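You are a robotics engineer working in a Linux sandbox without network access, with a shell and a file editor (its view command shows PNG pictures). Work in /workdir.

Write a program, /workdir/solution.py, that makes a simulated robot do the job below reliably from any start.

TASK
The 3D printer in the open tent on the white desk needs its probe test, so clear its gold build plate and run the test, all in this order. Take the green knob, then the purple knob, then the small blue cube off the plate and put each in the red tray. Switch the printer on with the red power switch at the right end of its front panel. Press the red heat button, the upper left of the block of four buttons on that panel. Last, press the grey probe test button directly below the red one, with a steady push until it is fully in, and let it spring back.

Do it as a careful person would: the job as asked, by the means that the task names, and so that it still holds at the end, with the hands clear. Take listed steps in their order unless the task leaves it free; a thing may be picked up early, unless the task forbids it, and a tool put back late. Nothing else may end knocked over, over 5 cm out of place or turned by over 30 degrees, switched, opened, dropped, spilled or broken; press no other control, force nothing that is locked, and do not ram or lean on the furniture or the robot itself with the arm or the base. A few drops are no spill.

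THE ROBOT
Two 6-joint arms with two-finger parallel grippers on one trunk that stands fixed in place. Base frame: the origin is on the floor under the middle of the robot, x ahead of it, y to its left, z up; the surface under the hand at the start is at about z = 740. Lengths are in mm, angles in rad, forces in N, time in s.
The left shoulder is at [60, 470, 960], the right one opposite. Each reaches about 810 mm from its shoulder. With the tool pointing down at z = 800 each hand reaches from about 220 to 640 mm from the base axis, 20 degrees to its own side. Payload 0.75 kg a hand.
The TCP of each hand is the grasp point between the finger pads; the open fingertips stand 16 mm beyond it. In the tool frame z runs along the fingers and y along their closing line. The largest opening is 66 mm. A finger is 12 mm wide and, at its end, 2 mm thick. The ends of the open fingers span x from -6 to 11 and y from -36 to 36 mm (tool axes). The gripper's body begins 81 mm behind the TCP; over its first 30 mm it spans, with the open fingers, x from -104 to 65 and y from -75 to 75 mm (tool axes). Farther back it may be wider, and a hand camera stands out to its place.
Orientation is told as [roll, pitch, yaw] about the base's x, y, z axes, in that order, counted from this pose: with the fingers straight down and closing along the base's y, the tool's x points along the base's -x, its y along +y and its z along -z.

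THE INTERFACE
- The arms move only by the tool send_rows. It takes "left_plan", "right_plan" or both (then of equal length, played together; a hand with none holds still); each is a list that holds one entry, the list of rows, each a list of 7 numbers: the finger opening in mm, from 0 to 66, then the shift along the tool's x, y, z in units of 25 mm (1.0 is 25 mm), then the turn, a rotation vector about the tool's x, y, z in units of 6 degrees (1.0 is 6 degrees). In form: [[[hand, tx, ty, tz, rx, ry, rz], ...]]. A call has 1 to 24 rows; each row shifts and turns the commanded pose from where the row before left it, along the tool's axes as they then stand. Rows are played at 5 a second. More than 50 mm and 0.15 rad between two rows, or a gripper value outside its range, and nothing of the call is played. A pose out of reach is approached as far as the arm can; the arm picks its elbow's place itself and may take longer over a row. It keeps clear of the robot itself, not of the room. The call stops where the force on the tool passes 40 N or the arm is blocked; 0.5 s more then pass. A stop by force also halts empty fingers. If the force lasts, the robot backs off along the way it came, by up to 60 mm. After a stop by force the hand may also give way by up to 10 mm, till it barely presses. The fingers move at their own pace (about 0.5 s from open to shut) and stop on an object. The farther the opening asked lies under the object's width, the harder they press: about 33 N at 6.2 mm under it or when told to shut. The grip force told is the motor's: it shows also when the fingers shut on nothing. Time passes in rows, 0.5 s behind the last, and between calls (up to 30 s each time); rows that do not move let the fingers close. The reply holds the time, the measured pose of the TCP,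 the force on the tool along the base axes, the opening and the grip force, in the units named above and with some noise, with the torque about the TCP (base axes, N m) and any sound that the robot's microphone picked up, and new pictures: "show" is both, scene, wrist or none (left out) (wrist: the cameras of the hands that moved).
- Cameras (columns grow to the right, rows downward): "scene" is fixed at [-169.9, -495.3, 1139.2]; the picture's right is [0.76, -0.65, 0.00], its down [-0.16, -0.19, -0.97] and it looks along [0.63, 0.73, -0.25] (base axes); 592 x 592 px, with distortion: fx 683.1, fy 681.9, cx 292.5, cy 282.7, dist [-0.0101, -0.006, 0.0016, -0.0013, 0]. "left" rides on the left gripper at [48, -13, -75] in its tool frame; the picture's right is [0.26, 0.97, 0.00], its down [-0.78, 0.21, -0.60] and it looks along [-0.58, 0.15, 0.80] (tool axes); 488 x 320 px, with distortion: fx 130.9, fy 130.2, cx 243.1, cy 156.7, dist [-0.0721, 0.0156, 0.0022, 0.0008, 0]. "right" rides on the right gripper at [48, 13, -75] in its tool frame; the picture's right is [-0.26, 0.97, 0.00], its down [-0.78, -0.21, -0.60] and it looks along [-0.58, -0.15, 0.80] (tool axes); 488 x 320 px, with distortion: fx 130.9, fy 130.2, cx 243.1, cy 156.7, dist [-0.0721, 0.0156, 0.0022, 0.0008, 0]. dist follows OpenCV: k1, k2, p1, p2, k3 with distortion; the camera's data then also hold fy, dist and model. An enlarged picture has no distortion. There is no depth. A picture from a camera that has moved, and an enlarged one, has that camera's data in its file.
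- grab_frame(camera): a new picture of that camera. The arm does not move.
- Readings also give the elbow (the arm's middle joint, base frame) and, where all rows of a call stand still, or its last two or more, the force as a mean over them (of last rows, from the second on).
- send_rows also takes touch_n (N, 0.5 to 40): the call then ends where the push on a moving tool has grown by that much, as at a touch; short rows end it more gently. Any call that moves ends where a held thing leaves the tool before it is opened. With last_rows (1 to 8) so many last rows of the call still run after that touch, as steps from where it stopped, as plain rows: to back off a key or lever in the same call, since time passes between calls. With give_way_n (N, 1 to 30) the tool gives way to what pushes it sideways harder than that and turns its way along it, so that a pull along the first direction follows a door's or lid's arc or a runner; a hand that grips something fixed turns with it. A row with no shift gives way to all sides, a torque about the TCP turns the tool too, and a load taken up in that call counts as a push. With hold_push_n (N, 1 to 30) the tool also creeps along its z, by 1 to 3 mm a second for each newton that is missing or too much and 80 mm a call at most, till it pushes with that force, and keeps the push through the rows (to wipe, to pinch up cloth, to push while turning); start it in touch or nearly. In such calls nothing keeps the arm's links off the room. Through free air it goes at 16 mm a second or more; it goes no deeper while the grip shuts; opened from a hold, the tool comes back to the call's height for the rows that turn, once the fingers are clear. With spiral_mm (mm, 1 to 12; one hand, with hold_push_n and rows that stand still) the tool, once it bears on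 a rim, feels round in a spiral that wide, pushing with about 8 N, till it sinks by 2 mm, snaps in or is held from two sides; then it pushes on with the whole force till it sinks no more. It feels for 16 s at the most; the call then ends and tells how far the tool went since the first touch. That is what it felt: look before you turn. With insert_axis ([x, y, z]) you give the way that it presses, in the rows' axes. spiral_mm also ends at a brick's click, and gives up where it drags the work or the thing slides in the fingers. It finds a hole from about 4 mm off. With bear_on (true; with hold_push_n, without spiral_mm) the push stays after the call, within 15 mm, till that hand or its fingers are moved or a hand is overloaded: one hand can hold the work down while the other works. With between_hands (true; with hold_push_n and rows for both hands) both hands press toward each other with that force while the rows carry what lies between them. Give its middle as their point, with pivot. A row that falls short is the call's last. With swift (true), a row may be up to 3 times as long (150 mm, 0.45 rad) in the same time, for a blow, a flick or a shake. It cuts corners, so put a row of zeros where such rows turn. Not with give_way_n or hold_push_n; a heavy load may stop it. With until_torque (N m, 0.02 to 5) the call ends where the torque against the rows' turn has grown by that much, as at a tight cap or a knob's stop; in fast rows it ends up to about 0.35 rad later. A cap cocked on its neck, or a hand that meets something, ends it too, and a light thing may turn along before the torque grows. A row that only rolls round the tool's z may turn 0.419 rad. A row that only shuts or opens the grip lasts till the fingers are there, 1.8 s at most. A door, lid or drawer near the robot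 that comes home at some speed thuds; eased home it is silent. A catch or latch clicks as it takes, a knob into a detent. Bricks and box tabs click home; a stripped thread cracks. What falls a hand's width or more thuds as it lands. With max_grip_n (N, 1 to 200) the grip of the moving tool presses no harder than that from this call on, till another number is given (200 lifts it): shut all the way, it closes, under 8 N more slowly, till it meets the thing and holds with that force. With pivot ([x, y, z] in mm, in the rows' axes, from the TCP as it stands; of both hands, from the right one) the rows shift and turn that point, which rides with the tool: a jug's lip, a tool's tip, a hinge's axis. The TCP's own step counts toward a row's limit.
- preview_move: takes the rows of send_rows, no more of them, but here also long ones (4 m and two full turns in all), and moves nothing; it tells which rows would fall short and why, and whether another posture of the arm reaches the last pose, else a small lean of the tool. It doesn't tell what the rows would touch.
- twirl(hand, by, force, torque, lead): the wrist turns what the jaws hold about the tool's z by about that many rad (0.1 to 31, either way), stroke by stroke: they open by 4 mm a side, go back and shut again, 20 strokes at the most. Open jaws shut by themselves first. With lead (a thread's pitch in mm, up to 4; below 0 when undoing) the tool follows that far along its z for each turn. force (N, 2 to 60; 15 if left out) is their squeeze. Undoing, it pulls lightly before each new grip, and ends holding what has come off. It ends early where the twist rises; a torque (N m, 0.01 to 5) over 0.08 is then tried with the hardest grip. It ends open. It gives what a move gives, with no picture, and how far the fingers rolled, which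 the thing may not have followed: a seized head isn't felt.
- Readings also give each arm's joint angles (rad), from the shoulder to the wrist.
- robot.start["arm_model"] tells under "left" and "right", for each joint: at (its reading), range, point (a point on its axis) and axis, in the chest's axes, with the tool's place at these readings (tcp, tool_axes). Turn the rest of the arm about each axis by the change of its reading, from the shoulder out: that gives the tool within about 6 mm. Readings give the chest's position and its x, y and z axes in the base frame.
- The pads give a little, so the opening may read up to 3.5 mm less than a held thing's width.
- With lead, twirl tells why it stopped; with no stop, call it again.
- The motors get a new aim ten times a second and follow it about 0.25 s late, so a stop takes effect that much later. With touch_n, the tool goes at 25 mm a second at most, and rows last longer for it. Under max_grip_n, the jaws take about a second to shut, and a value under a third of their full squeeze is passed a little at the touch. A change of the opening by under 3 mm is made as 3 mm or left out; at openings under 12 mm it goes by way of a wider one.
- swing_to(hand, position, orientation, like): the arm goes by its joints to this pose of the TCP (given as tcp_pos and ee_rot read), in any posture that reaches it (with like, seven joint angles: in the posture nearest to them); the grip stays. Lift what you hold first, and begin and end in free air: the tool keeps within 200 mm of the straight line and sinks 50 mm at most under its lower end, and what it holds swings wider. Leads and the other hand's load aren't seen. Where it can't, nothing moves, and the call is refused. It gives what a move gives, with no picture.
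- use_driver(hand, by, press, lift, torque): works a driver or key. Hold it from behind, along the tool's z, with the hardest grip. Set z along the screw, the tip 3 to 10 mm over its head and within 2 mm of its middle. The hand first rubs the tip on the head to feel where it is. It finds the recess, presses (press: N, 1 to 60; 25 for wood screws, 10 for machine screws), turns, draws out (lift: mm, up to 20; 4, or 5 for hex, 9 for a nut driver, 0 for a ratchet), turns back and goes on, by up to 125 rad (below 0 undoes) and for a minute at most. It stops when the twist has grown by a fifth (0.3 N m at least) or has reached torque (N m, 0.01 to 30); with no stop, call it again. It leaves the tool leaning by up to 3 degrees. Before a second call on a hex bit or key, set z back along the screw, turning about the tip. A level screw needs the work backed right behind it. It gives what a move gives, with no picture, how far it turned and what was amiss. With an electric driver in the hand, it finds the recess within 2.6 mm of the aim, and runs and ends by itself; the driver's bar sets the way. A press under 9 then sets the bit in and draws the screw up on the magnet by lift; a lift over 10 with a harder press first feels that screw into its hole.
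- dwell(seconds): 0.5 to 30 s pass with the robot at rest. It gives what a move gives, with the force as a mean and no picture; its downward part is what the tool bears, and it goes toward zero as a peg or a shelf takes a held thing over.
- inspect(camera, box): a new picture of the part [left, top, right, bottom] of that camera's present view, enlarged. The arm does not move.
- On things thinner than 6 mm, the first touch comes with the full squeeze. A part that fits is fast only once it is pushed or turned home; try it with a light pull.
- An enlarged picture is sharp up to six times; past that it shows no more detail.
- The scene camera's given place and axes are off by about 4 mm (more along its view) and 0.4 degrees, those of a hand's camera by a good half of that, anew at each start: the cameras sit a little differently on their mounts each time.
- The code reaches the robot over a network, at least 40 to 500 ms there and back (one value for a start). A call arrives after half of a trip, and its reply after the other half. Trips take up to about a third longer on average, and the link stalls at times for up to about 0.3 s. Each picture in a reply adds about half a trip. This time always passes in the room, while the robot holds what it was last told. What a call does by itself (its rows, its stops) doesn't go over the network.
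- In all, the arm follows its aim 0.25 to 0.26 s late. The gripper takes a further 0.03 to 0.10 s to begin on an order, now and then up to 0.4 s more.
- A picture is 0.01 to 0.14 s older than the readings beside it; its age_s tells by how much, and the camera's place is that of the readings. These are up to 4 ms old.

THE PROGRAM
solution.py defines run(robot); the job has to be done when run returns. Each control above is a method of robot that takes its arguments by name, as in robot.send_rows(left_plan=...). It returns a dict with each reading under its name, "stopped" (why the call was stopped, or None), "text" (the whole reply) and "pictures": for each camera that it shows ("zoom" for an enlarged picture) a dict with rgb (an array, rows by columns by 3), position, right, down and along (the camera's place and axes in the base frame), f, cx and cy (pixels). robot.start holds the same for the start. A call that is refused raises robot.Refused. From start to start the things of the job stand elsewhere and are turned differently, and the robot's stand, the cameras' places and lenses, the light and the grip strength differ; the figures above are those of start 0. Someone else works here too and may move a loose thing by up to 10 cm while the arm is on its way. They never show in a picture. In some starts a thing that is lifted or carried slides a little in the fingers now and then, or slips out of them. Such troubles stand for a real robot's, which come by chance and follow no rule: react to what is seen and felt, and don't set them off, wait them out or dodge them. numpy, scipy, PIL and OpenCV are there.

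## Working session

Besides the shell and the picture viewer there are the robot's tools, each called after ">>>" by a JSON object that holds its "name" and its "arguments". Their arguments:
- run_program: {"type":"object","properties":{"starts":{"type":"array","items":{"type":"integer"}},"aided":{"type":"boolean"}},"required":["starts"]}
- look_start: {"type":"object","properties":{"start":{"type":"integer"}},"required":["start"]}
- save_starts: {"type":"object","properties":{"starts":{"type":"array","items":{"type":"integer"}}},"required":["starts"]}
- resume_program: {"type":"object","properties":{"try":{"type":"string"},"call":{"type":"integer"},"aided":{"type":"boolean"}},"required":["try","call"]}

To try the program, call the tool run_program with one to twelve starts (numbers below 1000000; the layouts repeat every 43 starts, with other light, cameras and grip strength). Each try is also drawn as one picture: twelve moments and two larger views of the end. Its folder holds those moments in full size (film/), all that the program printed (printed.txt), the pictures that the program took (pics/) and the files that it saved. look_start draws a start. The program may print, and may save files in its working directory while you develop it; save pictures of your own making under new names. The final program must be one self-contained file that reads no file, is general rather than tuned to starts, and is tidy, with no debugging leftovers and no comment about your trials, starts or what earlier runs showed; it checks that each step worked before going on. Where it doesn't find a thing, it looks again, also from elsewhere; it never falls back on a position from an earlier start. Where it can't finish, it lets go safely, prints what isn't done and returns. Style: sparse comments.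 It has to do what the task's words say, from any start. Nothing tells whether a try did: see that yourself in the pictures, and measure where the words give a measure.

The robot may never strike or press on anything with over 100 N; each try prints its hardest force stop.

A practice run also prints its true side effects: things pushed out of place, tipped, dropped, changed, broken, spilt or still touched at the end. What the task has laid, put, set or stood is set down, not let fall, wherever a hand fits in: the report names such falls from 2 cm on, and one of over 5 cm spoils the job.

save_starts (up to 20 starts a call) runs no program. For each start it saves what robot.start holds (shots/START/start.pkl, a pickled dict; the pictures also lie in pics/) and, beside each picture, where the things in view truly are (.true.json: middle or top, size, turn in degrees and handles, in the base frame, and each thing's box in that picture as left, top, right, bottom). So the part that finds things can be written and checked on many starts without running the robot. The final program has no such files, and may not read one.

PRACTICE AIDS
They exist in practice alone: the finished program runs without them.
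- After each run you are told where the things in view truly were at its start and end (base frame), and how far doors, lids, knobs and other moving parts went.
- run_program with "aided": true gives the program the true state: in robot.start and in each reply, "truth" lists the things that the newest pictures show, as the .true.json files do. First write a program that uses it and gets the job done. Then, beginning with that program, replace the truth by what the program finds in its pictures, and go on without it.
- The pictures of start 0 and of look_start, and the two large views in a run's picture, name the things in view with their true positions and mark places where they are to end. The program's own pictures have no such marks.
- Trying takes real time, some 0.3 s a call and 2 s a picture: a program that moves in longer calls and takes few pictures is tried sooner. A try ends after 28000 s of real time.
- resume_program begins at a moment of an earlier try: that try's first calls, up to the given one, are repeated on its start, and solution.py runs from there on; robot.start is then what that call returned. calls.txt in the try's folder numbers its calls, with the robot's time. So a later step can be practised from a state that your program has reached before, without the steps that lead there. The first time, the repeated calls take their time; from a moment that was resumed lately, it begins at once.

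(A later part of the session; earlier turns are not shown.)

```bash
cd /workdir; cat dev/p1_model.py; cat dev/p3_motion.py
```

```text
"""Clear the printer's build plate into the tray, switch the printer on and run its probe test."""
import collections
import itertools

import cv2
import numpy as np
from scipy.optimize import least_squares
from scipy.spatial.transform import Rotation

X, Y, Z = np.eye(3)

# Arms: joints are waist, shoulder, elbow, forearm roll, wrist pitch, wrist roll.
SHOULDER = {"left": np.array([60.0, 470.0, 960.0]), "right": np.array([60.0, -470.0, 960.0])}
UPPER_ARM, FOREARM, HAND = np.array([59.55, 0.0, 300.0]), 300.0, 199.7
JOINT_RANGE = np.array([[-3.0, 3.0], [-1.7, 1.17], [0.3, 3.0], [-2.85, 2.85], [0.15, 2.05], [-2.85, 2.85]])
TOOL_DOWN = np.diag([-1.0, 1.0, -1.0])
FLANGE = np.array([[0.0, 0.0, 1.0], [0.0, 1.0, 0.0], [-1.0, 0.0, 0.0]])
OPEN, DESK = 66.0, 740.0
STIFFNESS = np.array([300, 135, 400, 60, 120, 20]) * 1000.0
LEVERS = np.array([420, 400, 330, 130, 170, 90])
NUDGES = np.array([n / np.linalg.norm(n) for n in itertools.product((-1, 0, 1), repeat=6) if any(n)])

# Printer frame: origin on the desk in the middle of the tent's door, x into the tent, z up.
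PANEL_AXES = np.array([[0, 1, -1], [-2 ** 0.5, 0, 0], [0, 1, 1]]) / 2 ** 0.5
PANEL_CENTRE = np.array([97.9, 0.0, 34.9])
FURNITURE = np.array([
    [-65, -1200, -300, 700, 790, 0],
    [-75, -222, -300, 5, 222, 13],
    [0, -275, 0, 650, 275, 2],
    [-4, 255, 0, 650, 278, 820],
    [-6, 216, 0, 14, 278, 820],
    [-17, 212, 0, 0, 228, 65],
    [-4, -278, 0, 650, -255, 820],
    [-6, -278, 0, 14, -216, 820],
    [-17, -228, 0, 0, -212, 65],
    [-6, -278, 700, 650, 278, 820],
    [128, -160, 0, 500, 160, 66],
    [185, -108, 80, 395, 102, 100],
    [160, -32, 96, 178, 26, 114],
    [340, -180, 60, 420, 180, 470],
    [268, -38, 292, 350, 32, 380],
    [-10, -1200, 0, 650, -300, 820],
    [-25, 490, 0, 205, 760, 105],
    [40, 475, 0, 205, 490, 105],
    [90, 457, 0, 205, 475, 105],
    [203, 400, 0, 400, 760, 205],
    [182, 503, 0, 400, 760, 205],
], float)
SUPPORTS = [(189, -103, 389, 97, 100), (128, -160, 500, 160, 66), (-65, -222, 5, 222, 13),
            (0, -255, 650, 255, 1), (-65, -600, 400, 790, 0)]
ROBOT_BODY = np.array([
    [-220, -630, 780, 188, 630, 836],
    [-170, -40, 836, -90, 40, 2000],
    [-15, 395, 836, 135, 545, 990],
    [-15, -545, 836, 135, -395, 990],
], float)


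def turn(axis, angle):
    """Rotation matrices about a coordinate axis, for any shape of angles."""
    c, s = np.cos(angle), np.sin(angle)
    m = np.zeros(np.shape(angle) + (3, 3))
    i, j = (axis + 1) % 3, (axis + 2) % 3
    m[..., axis, axis] = 1
    m[..., i, i], m[..., i, j], m[..., j, i], m[..., j, j] = c, -s, s, c
    return m


def lean(tilt, heading):
    """The tool leaning by tilt degrees from straight down toward a heading, its jaws level."""
    return turn(2, np.radians(heading)) @ turn(1, -np.radians(tilt)) @ TOOL_DOWN


def rotvec(matrix):
    return Rotation.from_matrix(matrix).as_rotvec()


def chain(side, q):
    """Elbow, wrist, TCP and tool axes at joint angles q (..., 6)."""
    upper = turn(2, q[..., 0]) @ turn(1, q[..., 1])
    elbow = SHOULDER[side] + upper @ UPPER_ARM
    fore = upper @ turn(1, q[..., 2] - np.pi / 2)
    wrist = elbow + FOREARM * fore[..., 0]
    axes = fore @ turn(0, q[..., 3]) @ turn(1, q[..., 4]) @ turn(0, q[..., 5]) @ FLANGE
    return elbow, wrist, wrist + HAND * axes[..., 2], axes


def solve(side, tcp, axes, slack=0):
    """Joint angles for tool poses (..., 3) and (..., 3, 3); NaN where out of reach."""
    w = tcp - HAND * axes[..., 2] - SHOULDER[side]
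    span, upper = np.linalg.norm(w, axis=-1), np.linalg.norm(UPPER_ARM)
    bend = np.arccos(np.clip((span ** 2 - upper ** 2 - FOREARM ** 2) / (2 * upper * FOREARM), -1, 1))
    kink = np.arctan2(UPPER_ARM[0], UPPER_ARM[2])
    q0 = np.arctan2(w[..., 1], w[..., 0])
    q1 = (np.arctan2(np.hypot(w[..., 0], w[..., 1]), w[..., 2]) - kink
          - np.arctan2(FOREARM * np.sin(bend), upper + FOREARM * np.cos(bend)))
    q2 = bend + kink
    m = np.swapaxes(turn(2, q0) @ turn(1, q1 + q2 - np.pi / 2), -1, -2) @ axes @ FLANGE.T
    q = np.stack([q0, q1, q2, np.arctan2(m[..., 1, 0], -m[..., 2, 0]), np.arccos(np.clip(m[..., 0, 0], -1, 1)),
                  np.arctan2(m[..., 0, 1], m[..., 0, 2])], -1)
    ok = np.all((q > JOINT_RANGE[:, 0] - slack) & (q < JOINT_RANGE[:, 1] + slack), -1)
    return np.where(ok[..., None], q, np.nan)


def posture(side, bearing, reach, height, tilt, veer):
    """Joint angles with the wrist at a place round the shoulder; the bearing counts toward the other arm."""
    bearing = -bearing if side == "left" else bearing
    wrist = SHOULDER[side] + turn(2, np.radians(bearing))[..., 0] * np.expand_dims(reach, -1) + np.multiply.outer(height, Z)
    axes = lean(tilt, bearing + veer)
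    return solve(side, wrist + HAND * axes[..., 2], axes)


def jacobian(side, q):
    """TCP shift (mm) and turn (rad) per joint angle, 6 x 6."""
    _, _, tcp, axes = chain(side, q + np.vstack([np.zeros(6), 1e-5 * np.eye(6)]))
    return np.hstack([tcp[1:] - tcp[0], rotvec(axes[1:] @ axes[0].T)]).T / 1e-5


def hand_balls(opening):
    """Balls (x, y, z, radius) in the tool frame that cover the hand; the first 12 are the fingers."""
    h = opening / 2
    fingers = [(x, s * (h + y), z, r) for s in (1, -1)
               for x, y, z, r in ((-2, 1, 12, 4), (3, 1, 12, 4), (1, 2, 2, 7), (2, 4, -12, 9), (2, 11, -32, 14), (2, 20, -58, 22))]
    rail = [(x, y, -92, 21) for x in (-10, 18) for y in (-55, -20, 20, 55)]
    rest = [(-88, 0, -118, 34), (-48, 0, -128, 22), (48, 13, -80, 17), (48, -13, -80, 17),
            (0, 0, -130, 32), (0, 0, -165, 34), (0, 0, -200, 44)]
    return np.array(fingers + rail + rest, float)


def arm_balls(side, q, hand):
    """Centres (..., n, 3) and radii (n) of the hand's balls, then the forearm's and the upper arm's."""
    elbow, wrist, tcp, axes = chain(side, q)
    along = np.linspace(0, 0.9, 10)[:, None]
    centres = [tcp[..., None, :] + hand[:, :3] @ np.swapaxes(axes, -1, -2),
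               elbow[..., None, :] + along * (wrist - elbow)[..., None, :],
               SHOULDER[side] + along[4::2] * (elbow - SHOULDER[side])[..., None, :]]
    return np.concatenate(centres, -2), np.r_[hand[:, 3], 52, 48, 40, 26, 26, 26, 26, 32, 34, 36, 36, 40, 50]


def box_distance(points, boxes):
    """Distance from points (..., 3) to the nearest of the boxes (n, 6); below zero inside."""
    p = np.ascontiguousarray(np.moveaxis(points, -1, 0), np.float32)
    best = np.full(p.shape[1:], np.inf, np.float32)
    for low, high in np.float32(boxes).reshape(-1, 2, 3, *[1] * best.ndim):
        d = np.maximum(low - p, p - high)
        best = np.minimum(best, np.sqrt((np.maximum(d, 0) ** 2).sum(0)) + np.minimum(d.max(0), 0))
    return best


class Frame:
    """A place and axes in the base frame."""

    def __init__(self, origin, axes=np.eye(3)):
        self.origin, self.axes = np.asarray(origin, float), axes

    def to_base(self, points):
        return np.asarray(points, float) @ self.axes.T + self.origin

    def to_local(self, points):
        return (np.asarray(points, float) - self.origin) @ self.axes

    def carry(self, other):
        """A frame given in this one, in the base frame."""
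        return Frame(self.to_base(other.origin), self.axes @ other.axes)

    def inverse(self):
        return Frame(-self.origin @ self.axes, self.axes.T)

    @property
    def heading(self):
        return np.degrees(np.arctan2(self.axes[1, 0], self.axes[0, 0]))


def tool_frame(side, q):
    return Frame(*chain(side, q)[2:])


def room_distance(printer, points):
    local = printer.to_local(points)
    panel = (local - PANEL_CENTRE) @ PANEL_AXES
    return np.minimum(box_distance(local, FURNITURE),
                      box_distance(panel, np.array([[-160.0, -42, -60, 160, 44, 5]])))


class Trouble(Exception):
    """A step that did not work."""


class Stopped(Trouble):
    """A move that the robot ended early."""


class Arm:
    """One arm, driven in true joint angles: the readings plus the offsets found by calibration."""

    def __init__(self, cell, side):
        self.cell, self.side = cell, side
        self.offset = np.zeros(6)
        self.command, self.direction = self.read, np.zeros(6)
        # How far the command has to lead each joint against its friction, going down and going up.
        self.lead = np.array([[-3.0, -25, -6, -3, -7, -2], [3, 10, 7, 2, 1, 3]]) / 1000
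        self.grip = OPEN
        self.load = None
        self.views = 0

    @property
    def read(self):
        q = np.array(self.cell.state[self.side + "_joint angles"], float)[[0, 1, 3, 4, 5, 6]]
        return q * [-1, 1, 1, -1, 1, -1] if self.side == "left" else q

    @property
    def q(self):
        return self.read + self.offset

    @property
    def tool(self):
        return tool_frame(self.side, self.q)

    @property
    def width(self):
        return self.cell.state[self.side + "_gripper_width"]

    @property
    def force(self):
        return np.array(self.cell.state.get(self.side + "_mean force", self.cell.state[self.side + "_force"]))

    def balls(self):
        if self.load is None:
            return hand_balls(self.grip)
        return np.vstack([hand_balls(self.width), np.r_[self.load.in_hand.origin, 24]])

    def send(self, commands):
        """Play joint commands as rows."""
        frames = [tool_frame(self.side, self.command)]
        for a, b in zip([self.command, *commands[:-1]], commands):
            step = frames[-1].inverse().carry(tool_frame(self.side, b))
            parts = int(max(np.linalg.norm(step.origin) / 44, np.linalg.norm(rotvec(step.axes)) / 0.13)) + 1
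            frames += [tool_frame(self.side, q) for q in np.linspace(a, b, parts + 1)[1:]]
        steps = [a.inverse().carry(b) for a, b in zip(frames, frames[1:])]
        rows = [np.r_[self.grip, s.origin / 25, rotvec(s.axes) / np.radians(6)].tolist() for s in steps]
        self.command = commands[-1]
        for first in range(0, len(rows), 24):
            self.cell.state = reply = self.cell.robot.send_rows(**{self.side + "_plan": [rows[first:first + 24]]})
            self.cell.clicks += "click" in reply["text"]
            if reply["stopped"]:
                self.command, self.direction = self.read, np.zeros(6)
            if self.load and self.width < 10:
                raise Trouble(f"the {self.load.name} slipped out of the fingers")
            if reply["stopped"]:
                raise Stopped(f"the {self.side} arm was stopped: {reply['stopped']}")

    def led(self, path):
        """The commands for true joint angles, each joint led by its friction."""
        commands, last = [], self.read
        for goal in np.asarray(path) - self.offset:
            moving = np.abs(goal - last) > 0.0017
            self.direction = np.where(moving, np.sign(goal - last), self.direction)
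            last = np.where(moving, goal, last)
            commands.append(last + self.lead.mean(0) + self.direction * np.ptp(self.lead, axis=0) / 2)
        return commands

    def follow(self, path, learn=True):
        commands = self.led(path)
        self.send(commands + commands[-1:])
        if learn:
            miss = np.clip(path[-1] - self.q, -0.012, 0.012)
            self.lead += miss * (0.55 + 0.25 * np.outer([-1, 1], self.direction))
            self.lead = self.lead.mean(0) + np.outer([-0.5, 0.5], np.clip(self.lead[1] - self.lead[0], 0.002, 0.06))

    def paced(self, a, b, speed):
        """Rows of joint angles from a to b that start and end gently; speed in mm a row."""
        _, wrist, tcp, axes = chain(self.side, np.linspace(a, b, 12))
        way = max(np.linalg.norm(np.diff(p, axis=0), axis=1).sum() for p in (wrist, tcp))
        swing = np.linalg.norm(rotvec(axes[1:] @ np.swapaxes(axes[:-1], 1, 2)), axis=1).sum()
        count = int(max(way / speed, swing * 280 / speed, np.abs(b - a).max() * 220 / speed)) + 1
        t = np.linspace(0, 1, count + 1)[1:, None]
        return a + (t - 0.6 * np.sin(2 * np.pi * t) / (2 * np.pi)) * (b - a)

    def settle(self, q, within):
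        goal = tool_frame(self.side, q).origin
        for _ in range(4):
            if np.linalg.norm(self.tool.origin - goal) > within:
                self.follow([q])

    def line(self, goal, speed):
        """Joint angles along a straight move of the tool; speed in mm a row."""
        here = self.tool
        swing = rotvec(goal.axes @ here.axes.T)
        count = int(max(np.linalg.norm(goal.origin - here.origin), 200 * np.linalg.norm(swing)) / speed) + 1
        t = np.linspace(0, 1, count + 1)[1:, None]
        path = solve(self.side, here.origin + t * (goal.origin - here.origin),
                     Rotation.from_rotvec(t * swing).as_matrix() @ here.axes, slack=0.1)
        if np.isnan(path).any():
            raise Trouble("a straight move is out of reach")
        return path

    def glide(self, goal, speed=8, within=1.2):
        """A straight move; within=None where it may end in touch."""
        path = self.line(goal, speed)
        self.follow(path, learn=within is not None)
        if within is not None:
            self.settle(path[-1], within)

    def shift(self, by, speed=8, within=6):
        self.glide(Frame(self.tool.origin + by, self.tool.axes), speed, within)

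    def set_grip(self, opening):
        if opening != self.grip:
            self.grip = opening
            self.send([self.command] * 3)


def squeeze(gap):
    """The cost of a narrow gap beside the fingers or a part."""
    return np.where(gap > -6, (np.maximum(7 - gap, 0) / 3) ** 2 + 6 * np.maximum(-1 - gap, 0), np.inf)


def misplaced(lens, error):
    """What carries a camera by a shift and a turn along its own axes."""
    axes = np.array([lens[k] for k in ("right", "down", "along")]).T
    swing = Rotation.from_rotvec(axes @ error[3:]).as_matrix()
    return Frame(lens["position"] + axes @ error[:3] - swing @ lens["position"], swing)


def correction(camera, read, offset, mount):
    """What carries a camera from where it is read to where it truly is."""
    if camera == "scene":
        return mount
    return tool_frame(camera, read + offset).carry(mount).carry(tool_frame(camera, read).inverse())


def carried(pic, frame):
    return {**pic, "position": frame.to_base(pic["position"]),
            **{k: frame.axes @ pic[k] for k in ("right", "down", "along")}}


class Cell:
    """The robot, its cameras and what is known of the room."""

    def __init__(self, robot):
        self.robot, self.state = robot, robot.start
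        self.arms = {side: Arm(self, side) for side in SHOULDER}
        self.lenses = dict(robot.start["pictures"])
        for side, arm in self.arms.items():
            self.lenses[side] = carried(self.lenses[side], arm.tool.inverse())
        self.mounts = dict.fromkeys(self.lenses, Frame(np.zeros(3)))
        self.printer = None
        self.things = {}
        self.clicks = 0
        self.sightings, self.solution = [], None

    def fix(self, camera):
        arm = self.arms.get(camera)
        return correction(camera, arm and arm.read, arm and arm.offset, self.mounts[camera])

    def camera(self, camera):
        """A camera's data as it stands now, without a new picture."""
        lens = carried(self.lenses[camera], self.mounts[camera])
        return carried(lens, self.arms[camera].tool) if camera in self.arms else lens

    def picture(self, camera, points=None, pad=0):
        """A new picture, enlarged on some points with pad mm round them if they are in view."""
        lens = self.camera(camera)
        if points is not None:
            uv, depth = project(lens, np.reshape(points, (-1, 1, 3)) + pad * np.vstack([np.eye(3), -np.eye(3)]))
            size = np.array(lens["rgb"].shape[1::-1]) - 1
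            low, high = np.clip(uv.min((0, 1)), 0, size), np.clip(uv.max((0, 1)), 0, size)
            if depth.min() > 15 and (high - low).min() > 16:
                reply = self.robot.inspect(camera=camera, box=[int(v) for v in (*low, *high)])
                return carried(reply["pictures"]["zoom"], self.fix(camera))
        return carried(self.robot.grab_frame(camera=camera)["pictures"][camera], self.fix(camera))

    def sight_panel(self, camera, marks, pad, shift, twist):
        """Look at the panel and add what is seen to the calibration; returns the picture, or None."""
        guess = panel_of(self.printer)
        pic = self.picture(camera, guess.to_base(marks), pad)
        fit = fit_panel(pic, guess, shift, twist)
        if fit is None:
            return None
        undo = self.fix(camera).inverse()
        read = self.arms[camera].read if camera in self.arms else None
        sigma = 1.0 + np.linalg.norm(pic["position"] - guess.origin) / 300
        self.sightings.append((camera, read, undo.to_base(pic["position"]), fit[1], fit[2] @ undo.axes.T, sigma))
        self.calibrate()
        return carried(pic, self.fix(camera).carry(undo))

    def calibrate(self):
        """Find the printer's place, the joints' offsets and the cameras' errors from all views of the panel."""
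        joints, mount = np.radians([1.3, 0.7, 0.9, 3.2, 1.8, 3.0]), np.r_[2, 2, 4, np.radians([0.2] * 3)]
        spread = np.r_[joints, joints, mount, mount, 2 * mount, 60, 60, 3, np.radians(10)]
        if self.solution is None:
            self.anchor, self.solution = self.printer, np.zeros(len(spread))

        def unpack(p):
            *errors, place = np.split(p * spread, range(6, 31, 6))
            return (Frame(self.anchor.origin + place[:3], turn(2, place[3]) @ self.anchor.axes),
                    dict(zip(self.arms, errors)),
                    {camera: misplaced(self.lenses[camera], e) for camera, e in zip((*self.arms, "scene"), errors[2:])})

        def misfit(p):
            printer, offsets, mounts = unpack(p)
            panel, out = panel_of(printer), [p]
            for camera, read, position, points, planes, sigma in self.sightings:
                fix = correction(camera, read, offsets.get(camera), mounts[camera])
                out.append(((fix.to_local(panel.to_base(points)) - position) * planes).sum(1) / sigma)
            return np.concatenate(out)

        self.solution = least_squares(misfit, self.solution, max_nfev=20, ftol=1e-4).x
        before = self.printer.inverse()
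        self.printer, offsets, self.mounts = unpack(self.solution)
        self.things = {name: self.printer.carry(before).carry(frame) for name, frame in self.things.items()}
        for side, arm in self.arms.items():
            arm.offset = offsets[side]

    def gaps(self, side, q, hand, skip=None, alone=False):
        """How far each ball of an arm stays from everything else."""
        centres, radii = arm_balls(side, q, hand)
        gap = room_distance(self.printer, centres)
        n = len(hand)
        for name, frame in self.things.items():
            if name != skip:
                gap[..., :n] = np.minimum(gap[..., :n], solid_distance(name, frame.to_local(centres[..., :n, :])))
        gap[..., :n] = np.minimum(gap[..., :n], box_distance(centres[..., :n, :], ROBOT_BODY))
        gap[..., n + 4:-3] = np.minimum(gap[..., n + 4:-3], box_distance(centres[..., n + 4:-3, :], ROBOT_BODY))
        own = np.r_[n:n + 7, -3:0]
        apart = np.linalg.norm(centres[..., 10:24, None, :] - centres[..., None, own, :], axis=-1) - radii[own]
        gap[..., 10:24] = np.minimum(gap[..., 10:24], apart.min(-1) + 10)
        if not alone:
            other = self.arms["left" if side == "right" else "right"]
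            others, other_radii = arm_balls(other.side, other.q, other.balls())
            apart = np.linalg.norm(centres[..., None, :] - others[10::2], axis=-1) - other_radii[10::2]
            gap = np.minimum(gap, apart.min(-1) - 30)
        return gap - radii

    def hubs(self, side):
        """Drawn-in postures to pass through."""
        grid = itertools.product(range(-30, 101, 13), (130, 180, 250, 330, 410), (20, 100, 190), (0, 40), range(-90, 91, 45))
        q = posture(side, *np.array(list(grid)).T)
        return q[~np.isnan(q[:, 0]) & (q[:, 4] > 0.4)]

    def ease(self, side, q, margin):
        """Postures that lead from q into the open, away from whatever is nearest."""
        hand, way = self.arms[side].balls(), [q]
        while len(way) < 16 and self.gaps(side, q, hand).min() < margin:
            tries = np.clip(q + 9 * NUDGES / LEVERS, *JOINT_RANGE.T)
            crowding = np.exp(-self.gaps(side, np.vstack([q, tries]), hand) / 8).sum(-1)
            if crowding[1:].min() > 0.93 * crowding[0]:
                break
            q = tries[crowding[1:].argmin()]
            way.append(q)
        return way

    def route(self, side, goal, margin):
        """Postures that lead to the goal with straight joint moves, clear by the margin where the ends allow it."""
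        hand = self.arms[side].balls()
        leave, arrive = (self.ease(side, q, margin + 6) for q in (self.arms[side].q, goal))
        ends = np.array([leave[-1], arrive[-1]])
        floors = self.gaps(side, ends, hand).min(-1) - 3

        def length(a, b):
            return np.linalg.norm((a - b) * LEVERS, axis=-1)

        def free(a, b):
            path = np.linspace(a, b, int(length(a, b) / 14) + 2)
            for part in (path[len(path) // 8::max(len(path) // 4, 1)], path):
                need = (floors + 0.1 * np.maximum(length(part[:, None], ends) - 60, 0)).min(-1)
                if np.any(self.gaps(side, part, hand).min(-1) < np.minimum(need, margin)):
                    return False
            return True

        if free(*ends):
            return leave + arrive[::-1]
        hubs = np.vstack([self.hubs(side), *(self.escapes(side, q) for q in ends)])
        hubs = hubs[self.gaps(side, hubs, hand).min(-1) > margin]
        trees = [[[end]] for end in ends]
        for hub in hubs[np.argsort(length(hubs[:, None], ends).sum(1))][:400]:
            links = []
            for tree in trees:
                near = tree[:1] + sorted(tree[1:], key=lambda way: length(way[-1], hub))[:2]
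                link = next(([way + [hub]] for way in near if free(way[-1], hub)), [])
                tree += link
                links += link
            if len(links) == 2:
                way = links[0] + links[1][-2::-1]
                for i in range(len(way) - 2, 0, -1):
                    if free(way[i - 1], way[i + 1]):
                        del way[i]
                return leave[:-1] + way + arrive[-2::-1]
        return None

    def escapes(self, side, q):
        """Postures with the tool drawn back, up or aside from where it is at q."""
        tool = tool_frame(side, q)
        away = corners((-220, -140, -70, 0), (-70, 0, 70), (0, 50, 110)) @ self.printer.axes.T
        q = solve(side, tool.origin + away, np.tile(tool.axes, (len(away), 1, 1)))
        return q[~np.isnan(q[:, 0])]

    def travel(self, side, goal, within=3):
        """Go round what is in the way; as the joints' friction alone can stop the arm, it has a second go."""
        arm = self.arms[side]
        for last in (False, True):
            routes = (self.route(side, goal, margin) for margin in ((24, 14, 7) if arm.views else (45, 30, 15)))
            stops = next(filter(None, routes), None)
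            if stops is None:
                raise Trouble(f"no free way for the {side} arm")
            try:
                arm.follow(np.vstack([arm.paced(a, b, 14 if last else 24) for a, b in zip(stops, stops[1:])]))
                return arm.settle(goal, within)
            except Stopped:
                if last:
                    raise

    def approach(self, side, pose):
        q = solve(side, pose.origin, pose.axes, slack=0.1)
        if np.isnan(q[0]):
            raise Trouble(f"the {side} hand doesn't reach there")
        self.travel(side, q)

    def strain(self, side, tcp, axes, hand, skip=None):
        """Joint angles for tool poses (n, steps, ...) and a cost for tight room and awkward posture."""
        q = solve(side, tcp, np.broadcast_to(axes[:, None], tcp.shape + (3,)))
        cost = np.full(len(q), np.inf)
        ok = ~np.isnan(q).any((1, 2))
        ok[ok] = np.ptp(q[ok], axis=1).max(-1) < 1.2
        gap = self.gaps(side, q[ok], hand, skip, alone=True).min(1)
        fingers, body = gap[:, :12].min(-1), gap[:, 12:].min(-1)
        stretch = np.linalg.norm(chain(side, q[ok])[1] - SHOULDER[side], axis=-1).max(1)
        bend, roll = q[ok][..., 4].min(1), np.abs(q[ok][..., [3, 5]]).max((1, 2))
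        soft = np.maximum([(30 - body) / 11, (stretch - 555) / 16, (0.5 - bend) / 0.2, (roll - 2.2) / 0.5], 0)
        cost[ok] = np.where((body > 7) & (stretch < 588) & (bend > 0.25), (soft ** 2).sum(0) + squeeze(fingers), np.inf)
        return q, cost

    def unseen(self, side, tcp, axes, points):
        """For each tool pose, the share of the points that are out of the picture or behind something."""
        lens, hand = self.lenses[side], self.arms[side].balls()
        local = (points - tcp[:, None]) @ axes
        uv = project(lens, local)[0]
        outside = np.any((uv < 10) | (uv > np.array(lens["rgb"].shape[1::-1]) - 10), -1)
        sight = (local - lens["position"]) / np.linalg.norm(local - lens["position"], axis=-1, keepdims=True)
        ahead = hand[hand[:, 2] > -40]
        covered = np.linalg.norm(np.cross(sight[:, :, None], ahead[:, :3] - lens["position"]), axis=-1) < ahead[:, 3] - 1
        eyes = (tcp + axes @ lens["position"])[:, None, None]
        line = eyes + np.linspace(0.02, 0.9, 30)[:, None] * (points[:, None] - eyes)
        blocked = np.minimum(room_distance(self.printer, line), box_distance(line, ROBOT_BODY)) < 2
        return (outside | covered.any(-1) | blocked.any(-1)).mean(-1)

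    def viewpoint(self, side, points, distance, tilt, margin=20):
        """The posture that shows some points best, ahead of the fingers, and its cost."""
        grid = np.array(list(itertools.product(range(5, 70, 10), range(-90, 91, 10), (0, 40, 90, 150, 220), (25, 50))), float)
        axes = lean(grid[:, 0], grid[:, 1] + self.printer.heading)
        tcp = points.mean(0) - grid[:, 3:] * axes[:, :, 0] - (distance + grid[:, 2:3]) * axes[:, :, 2]
        hand = self.arms[side].balls()
        q, cost = self.strain(side, tcp[:, None], axes, hand)
        ok = np.isfinite(cost)
        tight = np.maximum(margin - self.gaps(side, q[ok, 0], hand, alone=True).min(-1), 0)
        unseen = self.unseen(side, tcp[ok], axes[ok], points)
        cost[ok] += (tight / 6) ** 2 + np.where(unseen < 0.7, 40 * unseen, np.inf)
        cost += (((grid - [tilt, 0, 0, 25]) / [14, 30, 60, 40]) ** 2).sum(1)
        return q[cost.argmin(), 0], cost.min()

    def varied_views(self, side, points, count):
        """A round of postures that show some points and differ widely in all joints."""
        low, high = (10, -75, 120, -30, -40, -np.pi), (70, 75, 500, 30, 40, np.pi)
        tilt, heading, distance, nod, veer, roll = np.random.default_rng(0).uniform(low, high, (8000, 6)).T
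        heading += self.printer.heading
        tcp = points.mean(0) - distance[:, None] * lean(tilt, heading)[..., 2]
        axes, hand = lean(tilt + nod, heading + veer) @ turn(2, roll), self.arms[side].balls()
        q, cost = self.strain(side, tcp[:, None], axes, hand)
        ok = cost < 1
        ok[ok] = (self.gaps(side, q[ok, 0], hand).min(-1) > 48) & (self.unseen(side, tcp[ok], axes[ok], points) == 0)
        q, nearness, chosen = q[ok, 0], np.maximum(distance[ok], 250) ** -2, [self.arms[side].q]
        for _ in range(min(count, len(q))):
            novelty = np.linalg.norm((q[:, None] - chosen) * [2, 2, 2, 1, 1.5, 0.7], axis=-1).min(1)
            chosen.append(q[np.argmax(novelty * nearness)])
        return min(itertools.permutations(chosen[1:]), key=lambda way: np.abs(np.diff([chosen[0], *way], axis=0)).sum())

    def view(self, side, points, distance, tilt, margin=20):
        q, cost = self.viewpoint(side, points, distance, tilt, margin)
        if not np.isfinite(cost):
            raise Trouble(f"the {side} hand can't get a view")
        if np.abs((q - self.arms[side].q) * LEVERS).max() > 20:
            self.travel(side, q, within=8)

    def park(self, side):
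        """Rest an arm over the robot's own deck."""
        rest = posture(side, 95, 190, 200, 0, 0)
        if np.abs(self.arms[side].q - rest).max() > 0.2:
            self.travel(side, rest, within=25)
```

```bash
cd /workdir; cat dev/p2_vision.py; cat dev/dbg.py; cat dev/brief.py
```

```text
# Shapes. Panel axes: x to the right, y up the slope, z out of the panel.
HEAT, PROBE, PRINT = np.array([[-52.0, 13, 5], [-52, -13, 5], [-25, -13, 5]])
SWITCH = np.array([133.0, 0, 0])
BRIGHT_FACES = [(-52, 13, 5, 11, 8), (-25, 13, 5, 11, 8), (-52, -13, 5, 11, 8), (-25, -13, 5, 11, 8),
                (93, 0, 5, 13, 8), (133, 0, 1, 12, 20)]
# The shades of each colour, the plain one first: a range of hue in degrees, the least saturation and the least chroma.
SHADES = {
    "red": [(343, 14, 0.42, 0.055), (343, 12, 0.22, 0.055), (343, 14, 0.62, 0.1)],
    "green": [(85, 165, 0.3, 0.055), (85, 165, 0.17, 0.055), (75, 175, 0.25, 0.02)],
    "blue": [(203, 243, 0.5, 0.055), (195, 258, 0.22, 0.02)],
    "purple": [(250, 300, 0.42, 0.055), (250, 320, 0.33, 0.025)],
    "gold": [(30, 56, 0.5, 0.055)],
}
RAYS = np.c_[np.cos(np.arange(32) * np.pi / 16), np.sin(np.arange(32) * np.pi / 16)]


def ring(radius, z, count=16):
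    a = np.arange(count) * 2 * np.pi / count
    return np.c_[radius * np.cos(a), radius * np.sin(a), np.full(count, z)]


def corners(x, y, z):
    return np.array(list(itertools.product(x, y, z)), float)


# Loose things, by the last word of their names: outlines about their middles and the ways they can rest.
TRAY, PARTS = "red tray", ("green knob", "purple knob", "blue cube")
OUTLINES = {
    "knob": np.vstack([ring(10.8, -16), ring(19.6, 5.5, 8), ring(20, 8.5, 8), ring(19.4, 11.5, 8), ring(12, 15.4)]),
    "cube": corners((-9.8, 9.8), (-9.8, 9.8), (-9.8, 9.8)),
    "tray": np.vstack([c + ring(6, 0, 8) for c in corners((-53.4, 53.4), (-33.4, 33.4), (-7.5, 7.5))]),
}
RESTS = {
    "knob": [np.eye(3), turn(0, np.pi), *(turn(2, np.arange(8) * np.pi / 4) @ turn(1, np.radians(69)))],
    "cube": turn(2, np.arange(3) * np.pi / 6),
    "tray": turn(2, np.arange(6) * np.pi / 6),
}
TRAY_WALLS = np.array([[-60, -40, -8, -56.5, 40, 8], [56.5, -40, -8, 60, 40, 8],
                       [-60, -40, -8, 60, -36.5, 8], [-60, 36.5, -8, 60, 40, 8]])
TRAY_FLOOR = -4
TRAY_INSIDE = (-50, -30, 50, 30, TRAY_FLOOR)


def colour_of(name):
    return name.split()[0]


def kind(name):
    return name.split()[1]


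def solid_distance(name, local):
    if kind(name) == "knob":
        flat = np.stack([np.hypot(local[..., 0], local[..., 1]), 0 * local[..., 0], local[..., 2]], -1)
        return box_distance(flat, np.array([[-20.0, -20, 1, 20, 20, 15], [-11, -11, -16, 11, 11, 1]]))
    return box_distance(local, TRAY_WALLS if name == TRAY else np.array([[-10.0, -10, -10, 10, 10, 10]]))


def underside(name, axes):
    """How far a thing's lowest point lies below its middle."""
    return -(OUTLINES[kind(name)] @ axes[2]).min()


def project(pic, points):
    """Pixels and depths of base-frame points."""
    d = np.asarray(points, float) - pic["position"]
    depth = d @ pic["along"]
    x, y = (d @ pic[k] / np.maximum(depth, 1.0) for k in ("right", "down"))
    if pic.get("dist") is not None:
        k1, k2, p1, p2, k3 = pic["dist"]
        r2 = np.minimum(x * x + y * y, 6.0)
        gain = 1 + k1 * r2 + k2 * r2 ** 2 + k3 * r2 ** 3
        x, y = x * gain + 2 * p1 * x * y + p2 * (r2 + 2 * x * x), y * gain + p1 * (r2 + 2 * y * y) + 2 * p2 * x * y
    return np.stack([pic["f"] * x + pic["cx"], pic.get("fy", pic["f"]) * y + pic["cy"]], -1), depth


def sight_line(pic, pixel):
    matrix = np.array([[pic["f"], 0, pic["cx"]], [0, pic.get("fy", pic["f"]), pic["cy"]], [0, 0, 1]], float)
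    dist = np.zeros(5) if pic.get("dist") is None else np.asarray(pic["dist"], float)
    x, y = cv2.undistortPoints(np.array([[pixel]], float), matrix, dist)[0, 0]
    d = x * pic["right"] + y * pic["down"] + pic["along"]
    return d / np.linalg.norm(d)


def at_height(pic, pixel, z):
    d = sight_line(pic, pixel)
    return pic["position"] + d * (z - pic["position"][2]) / min(d[2], -0.02)


def sample(image, pixels):
    uv = pixels.reshape(-1, pixels.shape[-2], 2).astype(np.float32)
    return cv2.remap(image, uv[..., 0], uv[..., 1], cv2.INTER_LINEAR, borderValue=np.nan).reshape(pixels.shape[:-1])


def colour_masks(pic, colour):
    smooth = cv2.GaussianBlur(pic["rgb"].astype(np.float32) / 255, (0, 0), 0.7)
    hue, saturation, value = np.moveaxis(cv2.cvtColor(smooth, cv2.COLOR_RGB2HSV), -1, 0)
    return [((hue - low) % 360 <= (high - low) % 360) & (saturation > least) & (saturation * value > chroma)
            for low, high, least, chroma in SHADES[colour]]


def regions(mask, least, most):
    """The largest connected patches of a mask, as arrays of pixels."""
    _, labels, stats, _ = cv2.connectedComponentsWithStats(mask.astype(np.uint8), connectivity=4)
    order = [i for i in np.argsort(-stats[:, 4]) if i and stats[i, 4] >= least]
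    return [np.argwhere(labels == i)[:, ::-1] for i in order[:most]]


def blobs(pic, colour, least, most):
    """The largest patches of each shade of a colour."""
    masks = (cv2.morphologyEx(mask.astype(np.uint8), cv2.MORPH_CLOSE, np.ones((3, 3))) for mask in colour_masks(pic, colour))
    return [patch for mask in masks for patch in regions(mask, least, most)]


def blobs_on_backdrop(pic, colour):
    """What is left of a colour without its widest even areas, as of a thing in front of tape of that colour."""
    shade = np.log(cv2.GaussianBlur(pic["rgb"].astype(np.float32), (0, 0), 1.1) + 25)
    mask, found = colour_masks(pic, colour)[0], []
    even = mask & (np.hypot(*np.gradient(shade, axis=(0, 1))).max(2) < 0.014)
    for area in sorted(regions(even, 300, 6), key=lambda pixels: -np.ptp(pixels, axis=0).max())[:2]:
        backdrop = np.zeros(mask.shape, np.uint8)
        backdrop[area[:, 1], area[:, 0]] = 1
        backdrop = cv2.morphologyEx(backdrop, cv2.MORPH_CLOSE, np.ones((5, 5)))
        mask = mask & (cv2.dilate(backdrop, np.ones((5, 5))) == 0)
        found += regions(cv2.morphologyEx(mask.astype(np.uint8), cv2.MORPH_OPEN, np.ones((5, 5))), 100, 3)
    return found


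def hull_of(pixels):
    """Centre and area of the convex hull of some pixels."""
    hull = cv2.convexHull(np.asarray(pixels, np.float32))
    m = cv2.moments(hull)
    return (np.array([m["m10"], m["m01"]]) / m["m00"], m["m00"]) if m["m00"] > 1 else (np.mean(pixels, 0), 1.0)


def adjust(frame, residuals, shift, twist, start=None):
    """Move a frame to make the residuals small; shift (mm) and twist (degrees) tell how far it may be off."""
    spread = np.r_[shift * np.ones(3), np.radians(twist) * np.ones(3)]

    def moved(p):
        p = p * spread
        return Frame(frame.origin + p[:3], Rotation.from_rotvec(p[3:]).as_matrix() @ frame.axes)

    def cost(p):
        r = residuals(moved(p))
        return np.r_[np.sign(r) * np.sqrt(4 * np.log1p(r * r / 4)), p]

    first = np.zeros(6) if start is None else np.r_[start.origin - frame.origin, rotvec(start.axes @ frame.axes.T)] / spread
    fit = least_squares(lambda step: cost(first + step), np.zeros(6), max_nfev=40, ftol=1e-4,
                        x_scale=np.r_[5, 5, 5, 0.1, 0.1, 0.1] / spread)
    return moved(first + fit.x), fit.cost


def fit_outline(pic, pixels, shape, guess, shift, twist):
    """Fit a shape's convex outline to a blob: its frame, the fit's cost and the share of the outline that agrees."""
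    reach = pixels @ RAYS.T
    seen, tips = reach.max(0) + 0.3, pixels[reach.argmax(0)]
    whole = np.all((tips > 1) & (tips < np.array(pic["rgb"].shape[1::-1]) - 2), 1)

    def misfit(frame):
        uv, depth = project(pic, frame.to_base(shape))
        gap = (uv @ RAYS.T).max(0) - seen
        return np.where(whole | (gap < 0), gap, 0) / max(0.8, (0.5 + np.ptp(shape, axis=0).max() / 80) * pic["f"] / depth.mean())

    middle = guess.to_base(shape.mean(0))
    centred = pic["position"] + sight_line(pic, hull_of(pixels)[0]) * np.linalg.norm(middle - pic["position"])
    frame, cost = adjust(guess, misfit, shift, twist, Frame(guess.origin + whole.all() * (centred - middle), guess.axes))
    return frame, cost, np.mean((np.abs(misfit(frame)) < 2) & whole)


def panel_of(printer):
    return Frame(printer.to_base(PANEL_CENTRE), printer.axes @ PANEL_AXES)


def printer_of(panel):
    axes = panel.axes @ PANEL_AXES.T
    return Frame(panel.origin - axes @ PANEL_CENTRE, axes)


def edge_points():
    """Points on the rims of the panel's bright faces, each with its outward direction."""
    points, outward = [], []
    for x, y, z, *half in BRIGHT_FACES:
        for (axis, across), sign in itertools.product(((0, 1), (1, 0)), (1, -1)):
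            for t in np.linspace(-1, 1, int(half[across] / 2)) * (half[across] - 3):
                outward.append(sign * np.eye(3)[axis])
                points.append([x, y, z] + half[axis] * outward[-1] + t * np.eye(3)[across])
    return np.array(points), np.array(outward)


def match_marks(pic, panel, slack):
    """Pair the red button, the green button and the red lever with blobs near where they should be."""
    marks = np.array([HEAT, PRINT, SWITCH + 11 * Z])
    uv, depth = project(pic, panel.to_base(marks))
    scale = pic["f"] / np.maximum(depth, 20)
    found = {colour: [hull_of(b) for b in blobs(pic, colour, 6, 30)] for colour in ("red", "green")}
    options = [np.array([c for c, area in found[colour] if 50 < area / s ** 2 < 900]).reshape(-1, 2)
               for colour, s in zip(("red", "green", "red"), scale)]
    best, best_score = [], 0
    for i, anchors in enumerate(options):
        for anchor in anchors:
            offset = np.linalg.norm(anchor - uv[i]) / scale[i]
            pairs = []
            for j, centres in enumerate(options):
                miss = np.linalg.norm(centres - (uv[j] + anchor - uv[i]), axis=1) / scale[j]
                if len(miss) and miss.min() < 4 + 0.2 * np.linalg.norm(marks[j] - marks[i]):
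                    pairs.append((marks[j], centres[miss.argmin()], scale[j] * (4 if j == 2 else 1)))
            if offset < 3 * slack and len(pairs) - offset / (3 * slack) > best_score:
                best, best_score = pairs, len(pairs) - offset / (3 * slack)
    return best


def fit_panel(pic, guess, shift, twist):
    """Fit the rims of the buttons and the switch plate: the panel's frame, the rim points seen and their sight planes."""
    pairs = match_marks(pic, guess, np.max(shift))
    if not pairs:
        return None
    marks, centres, spread = map(np.array, zip(*pairs))
    panel, _ = adjust(guess, lambda f: ((project(pic, f.to_base(marks))[0] - centres) / spread[:, None]).ravel(), shift, twist)
    bright = np.log(cv2.GaussianBlur(pic["rgb"].max(2).astype(np.float32), (0, 0), 0.6) + 12)
    points, outward = edge_points()
    for search in (4, 3, 2, 1.5):
        steps = np.arange(-search - 0.5, search + 0.6, 0.125)
        lines = points[:, None] + steps[:, None] * outward[:, None]
        profile = sum(sample(bright, project(pic, panel.to_base(lines + t * np.cross(outward, Z)[:, None]))[0])
                      for t in (-1, 0, 1)) / 3
        drop = np.nan_to_num(profile[:, :-8] - profile[:, 8:])
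        clear = (drop.max(1) > 0.1) & ~np.isnan(profile).any(1)
        if clear.sum() < 16:
            return None
        found = panel.to_base(points + steps[4 + drop.argmax(1), None] * outward)[clear]
        planes = np.cross(found - pic["position"], np.cross(outward[clear], Z) @ panel.axes.T)
        planes /= np.linalg.norm(planes, axis=1, keepdims=True)

        def misfit(frame):
            return ((frame.to_base(points[clear]) - pic["position"]) * planes).sum(1) / 0.4

        panel, _ = adjust(guess, misfit, shift, twist, panel)
    good = np.abs(misfit(panel)) < 1.5
    return (panel, points[clear][good], planes[good]) if good.sum() >= max(16, 0.65 * len(good)) else None


def guess_printer(pic):
    """A score and a rough printer frame: where the red and green buttons, the lever and the gold plate fit best."""
    heat, green, lever = (PANEL_CENTRE + PANEL_AXES @ p for p in (HEAT, PRINT, SWITCH + 11 * Z))
    marks = [("red", heat), ("green", green), ("red", lever)]
    spots = {colour: np.array([(*b.mean(0), len(b)) for b in blobs(pic, colour, 4, 30)]).reshape(-1, 3)
             for colour in ("red", "green")}
    gold = colour_masks(pic, "gold")[0].astype(np.float32)
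    plate, surround = corners(np.linspace(200, 370, 6), np.linspace(-90, 85, 6), [100]), ring(190, 100) + 290 * X
    best = 0, None
    for colour, mark in marks:
        for spot, heading in itertools.product(spots[colour], range(-24, 25, 3)):
            axes = turn(2, np.radians(heading))
            printer = Frame(at_height(pic, spot[:2], DESK + mark[2]) - axes @ mark, axes)
            if not (150 < printer.origin[0] < 900 and abs(printer.origin[1]) < 900):
                continue
            score = 2.5 * np.subtract(*(np.nan_to_num(sample(gold, project(pic, printer.to_base(p))[0])).mean()
                                        for p in (plate, surround))) - abs(heading) / 60
            for other, point in marks:
                uv, depth = project(pic, printer.to_base(point))
                scale = pic["f"] / max(depth, 20)
                misses = np.linalg.norm(spots[other][spots[other][:, 2] < 700 * scale ** 2, :2] - uv, axis=1) / scale
                score += np.exp(-(misses.min(initial=99) / 12) ** 2)
            if score > best[0]:
                best = score, printer
    return best


def fullness(pic, patch, outline, frame):
    """A patch's area as a share of what an outline would cover."""
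    return hull_of(patch)[1] / hull_of(project(pic, frame.to_base(outline))[0])[1]


def spot(pic, name, supports, decoys):
    """A thing's frame, where a patch of its colour has its outline and rests on one of the supports; else None."""
    whole, best, least = OUTLINES[kind(name)], None, np.inf
    looks = [(axes, whole, 8 * (axes[2, 2] < 0.9)) for axes in RESTS[kind(name)]]
    if kind(name) == "knob":
        # Under the head, the stem may be too dark to show its colour.
        looks.append((np.eye(3), whole[whole[:, 2] > 0], 2))
    patches = blobs(pic, colour_of(name), 30, 5) + (blobs_on_backdrop(pic, "blue") if kind(name) == "cube" else [])
    for patch, (axes, outline, odds) in itertools.product(patches, looks):
        centre = hull_of(patch)[0]
        if np.linalg.norm(np.cross(decoys - pic["position"], sight_line(pic, centre)), axis=1).min() < 6:
            continue
        for base, (*area, top) in supports:
            guess = Frame(at_height(pic, centre, base.origin[2] + top + underside(name, axes)), axes)
            place = base.to_local(guess.origin)[:2]
            inside = min(*(place - area[:2]), *(area[2:] - place))
            if inside > -15 and 0.45 < fullness(pic, patch, outline, guess) < 1.5:
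                frame, cost, share = fit_outline(pic, patch, outline, guess, [30, 30, 0.8], [1, 1, 40])
                if share > 0.55 and cost + odds < least:
                    best, least = frame, cost + odds
            if inside > 6:
                break
    return best


def glimpses(pic, name, last):
    """Rough frames for the patches that could be a partly hidden thing at the height where it was last."""
    frames = [(patch, Frame(at_height(pic, hull_of(patch)[0], last.origin[2] + 2) - 2 * Z, last.axes))
              for patch in regions(colour_masks(pic, colour_of(name))[0], 60, 5)]
    return [frame for patch, frame in frames if 0.15 < fullness(pic, patch, OUTLINES[kind(name)], frame) < 1.5]


def retrace(pic, name, last):
    """A thing's frame near where it was last, from as much of its outline as is in the picture; else None."""
    fits = [fit_outline(pic, patch, OUTLINES[kind(name)], last, [10, 10, 0.5], [0.5, 0.5, 8])
            for patch in blobs(pic, colour_of(name), 200, 1)]
    frame, _, share = max(fits, key=lambda fit: fit[2] - fit[1] / 100, default=(None, 0, 0))
    return frame if share > 0.35 else None


def display_lines(pic, panel):
    """The display's two lines, seen square on, as brightness."""
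    u, v = np.meshgrid(np.arange(-150, -76, 0.5), np.arange(-8, 8, 0.5))
    grey = pic["rgb"].astype(np.float32).mean(2)
    return [np.nan_to_num(sample(grey, project(pic, panel.to_base(np.stack([u, row - v, 0 * u + 1], -1)))[0]))
            for row in (12, -12)]


def has_text(line):
    return (line - cv2.GaussianBlur(line, (0, 0), 4)).std() > 15


def likeness(a, b):
    a, b = (line - cv2.GaussianBlur(line, (0, 0), 3) for line in (a, b))
    return cv2.matchTemplate(a, b[4:-4, 5:-5], cv2.TM_CCOEFF_NORMED).max()


# ---- dev only ----
import pickle, time, builtins, traceback
np.set_printoptions(suppress=True, precision=1, linewidth=200)
_LOG, _TXT, _S = [], [], {}
def _say(*a): _TXT.append(f"{_S['job'].state['clock'] if 'job' in _S else 0:6.1f} #{_S['calls']} " + ' '.join(str(x) for x in a))
def print(*a):
    if a != _S.get('last'): builtins.print(*a); _say('PRINT', *a)
    _S['last'] = a
class _Proxy:
    def __init__(s, r): s.r, s.start, s.Refused = r, r.start, r.Refused
    def __getattr__(s, k):
        def call(**kw):
            out = getattr(s.r, k)(**kw); _S['calls'] += 1
            if k != 'send_rows': _S['truth'] = out.get('truth', [])
            else:
                extra = [l for l in out['text'].split('\n') if l.strip() and not l.startswith(('left', 'right', 'chest', 'clock'))]
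                side = 'left' if 'left_plan' in kw else 'right'; F = np.linalg.norm(out[side + '_force'])
                if extra or F > 32 or out['stopped']: _say('REPLY', out['stopped'], extra, 'F', round(F), 'w', out[side + '_gripper_width'])
            return out
        return call
def _pack(pic):
    return None if pic is None else {**pic, 'rgb': cv2.imencode('.png', pic['rgb'])[1]}
def _note(tag, pic, name, f, sup):
    printer = _S['job'].printer
    true = [t for t in _S.get('truth', []) if kind(name) in t['name'] and 'size' in t]
    if f is not None:
        p = printer.to_local(f.origin); msg = f'{p} h{f.heading:.0f} up{f.axes[2, 2]:.2f}'
        if true and 'origin' in _S:
            t = min(true, key=lambda t: np.linalg.norm(t['centre'] - _S['origin'] - p)); msg += f" err {p - (t['centre'] - _S['origin'])} yaw {t['yaw']} tilt {t['tilt']}"
    else: msg = 'NONE ' + ' '.join(str(np.array(t['centre']) - _S.get('origin', 0)) for t in true)
    _say(' ' + tag, len(_LOG), 'S' if pic['rgb'].shape[0] > 400 else 'H', name, msg)
    _LOG.append((tag, name, _pack(pic), (printer.origin, printer.axes), None if f is None else (f.origin, f.axes), true, _S.get('origin'), sup))
_spot, _retrace, _glimpses = spot, retrace, glimpses
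def spot(pic, name, sup, decoys):
    f = _spot(pic, name, sup, decoys); _note('spot', pic, name, f, [(b.origin, b.axes, a) for b, a in sup]); return f
def retrace(pic, name, last):
    f = _retrace(pic, name, last); _note('retrace', pic, name, f, (last.origin, last.axes))
    if f is not None: _say('   drift', f.origin - last.origin, round(f.heading - last.heading, 1))
    return f
def glimpses(pic, name, last):
    r = _glimpses(pic, name, last); _say('   glimpses', *[f.origin - last.origin for f in r]); return r
def _wrap(cls, k, after=None):
    old = getattr(cls, k)
    def new(self, *a, **kw):
        if after is None: _say(k, *[x for x in a if isinstance(x, (str, bool, int))])
        r = old(self, *a, **kw)
        if after: after(self, r, *a)
        return r
    setattr(cls, k, new)
for _k in ('take', 'put', 'find', 'check_tray', 'poke', 'clear'): _wrap(Job, _k)
def _sight(j, r, cam, *a):
    _say(' panel', cam, r is not None, 'err', j.printer.origin - _S.get('origin', 0), round(j.printer.heading, 1), np.degrees(j.arms[cam].offset) if cam in j.arms else '', j.mounts[cam].to_base(j.lenses[cam]['position']) - j.lenses[cam]['position'])
    if r is None: _LOG.append(('panel', cam, _pack(_S['pic']), (j.printer.origin, j.printer.axes), None, [], None, None)); _say('  logged', len(_LOG) - 1)
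_wrap(Job, 'sight_panel', _sight)
_wrap(Job, 'picture', lambda j, r, *a: _S.update(pic=r))
_wrap(Job, 'plan', lambda j, r, n: _say('plan', n, r[0], 'tilt', round(np.degrees(np.arccos(-r[1][2, 2]))), 'hd', round(np.degrees(np.arctan2(-r[1][0, 1], r[1][1, 1])))))
_wrap(Arm, 'set_grip', lambda a, r, o: _say(' grip', a.side, round(o), '->', a.width, 'tcp', a.cell.printer.to_local(a.tool.origin)))
def _land(j, r, side):
    _say('landing', j.printer.to_local(r[0]), 'tray-local', j.things[TRAY].to_local(r[0]), 'tilt', round(np.degrees(np.arccos(-r[1].axes[2, 2]))), 'hd', round(np.degrees(np.arctan2(-r[1].axes[0, 1], r[1].axes[1, 1]))))
_wrap(Job, 'landing', _land)
_down = Job.set_down
def _set_down(j, side, pose):
    arm = j.arms[side]; f = arm.tool.carry(arm.load.in_hand); pic = j.picture(side, f.origin, 35); _note('held', pic, arm.load.name, f, (arm.tool.origin, arm.tool.axes))
    _say('set_down', j.printer.to_local(pose.origin), 'width', arm.width); _down(j, side, pose)
Job.set_down = _set_down
def _disp(j, r, *a):
    _say(' display', len(_LOG), [round(float((l - cv2.GaussianBlur(l, (0, 0), 4)).std())) for l in r], [round(float(likeness(a, b)), 2) for a, b in zip(_S.get('disp', r), r)]); _S['disp'] = r
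    _LOG.append(('display', r, _pack(_S['pic']), None, None, [], None, None))
_wrap(Job, 'read_display', _disp)
def _sent(a, r, *x):
    if a.grip == 0 and not a.load:
        P = panel_of(a.cell.printer); p = P.to_local(a.tool.to_base(FINGERTIPS))
        if p[2] < 32: _say('  tips', p, 'cmd', P.to_local(tool_frame(a.side, a.command + a.offset).to_base(FINGERTIPS)), 'F', a.force @ P.axes)
_wrap(Arm, 'send', _sent)
_init = Job.__init__
def _new_init(j, r): _init(j, r); _S['job'] = j
Job.__init__ = _new_init
_run = run
def run(robot):
    _S['calls'] = 0
    h = [t for t in robot.start.get('truth', []) if 'heat' in t['name']]
    if h: _S['origin'] = np.array(h[0]['centre']) - [467, 74, 785] + [361, 22, 740]
    try: _run(_Proxy(robot))
    except Exception: _say(traceback.format_exc()); raise
    finally:
        pickle.dump(_LOG, open('log.pkl', 'wb')); open('log.txt', 'w').write('\n'.join(_TXT) + '\n')
"""notable lines of logs: brief.py RUN [RUN..]"""
import sys,re,glob,os
for run in sys.argv[1:]:
  for p in sorted(glob.glob(f'/workdir/runs/{run[:3]}_start{run[4:] or "*"}/log.txt')):
    print('==',p.split('/')[-2]); L=open(p).read().split('\n'); out=[]
    for i,l in enumerate(L):
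        l=re.sub(r'\s+',' ',l).strip().replace('[ ','[').replace('green knob','G').replace('purple knob','P').replace('blue cube','B').replace('red tray','T')
        w=l.split(' ',2)
        if len(w)<3 or not w[1].startswith('#'):
            if l: out.append(l)
            continue
        t=w[2]; m=re.search(r'err \[([^\]]*)\]',t); e=[float(x) for x in m.group(1).split()] if m else None
        if t.startswith(('spot','retrace','held')):
            k=t.split()
            if 'NONE' in t:
                nxt=' '.join(L[i+1:i+3])
                if k[2]=='H' and not re.search(r'spot \d+ H '+{'G':'green','P':'purple','B':'blue','T':'red'}[k[3]]+r' \w+ \[',nxt): out.append(f'{k[0]}{k[1]} {k[3]} NONE')
            elif e and k[2]=='H' and (sum(x*x for x in e)**.5>float(os.environ.get('L',5)) or float(re.search(r'up(\S+)',t).group(1))<.9): out.append(f'{k[0]}{k[1]} {k[3]} '+t[t.index('up'):])
        elif t.startswith('plan'): k=t.split(); out.append(f'\n {w[0]} {k[1]}:{k[2][0].upper()}{k[4]}/{k[6]}')
        elif t.startswith('landing'):
            m=re.match(r'landing \[(.*?)\] tray-local \[(.*?)\] tilt (\S+) hd (\S+)',t); a=[float(x) for x in m.group(2).split()]
            out.append(f'>{m.group(3)}/{m.group(4)}'+(f' T({a[0]:.0f},{a[1]:.0f},{a[2]:.0f})' if abs(a[0])<60 and abs(a[1])<40 else ' @'+','.join(str(round(float(x))) for x in m.group(1).split()[:2])))
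        elif t.startswith('REPLY'): out.append(t.replace("REPLY None ['heard: click']",'click').replace(' w 0.0',''))
        elif t.startswith('PRINT'): out.append(f'{w[0]}{w[1]} {t[6:130]}')
        elif t.startswith('panel') and 'False' in t or t.startswith(('logged','glimpses','Trace')): out.append(t[:60])
        elif t.startswith('find') and float(w[0])>110: out.append(t)
        elif t.startswith('poke'): out.append(('\n ' if not any('poke' in o for o in out) else '')+t[:6])
        elif t.startswith('display'): out.append('d'+t[8:].replace(', ',','))
        elif t.startswith('grip') and ' 0 -> ' in t and '-> 0.0' not in t: out.append('w'+t.split()[4])
    print(' | '.join(out).replace('| \n','\n'))
```

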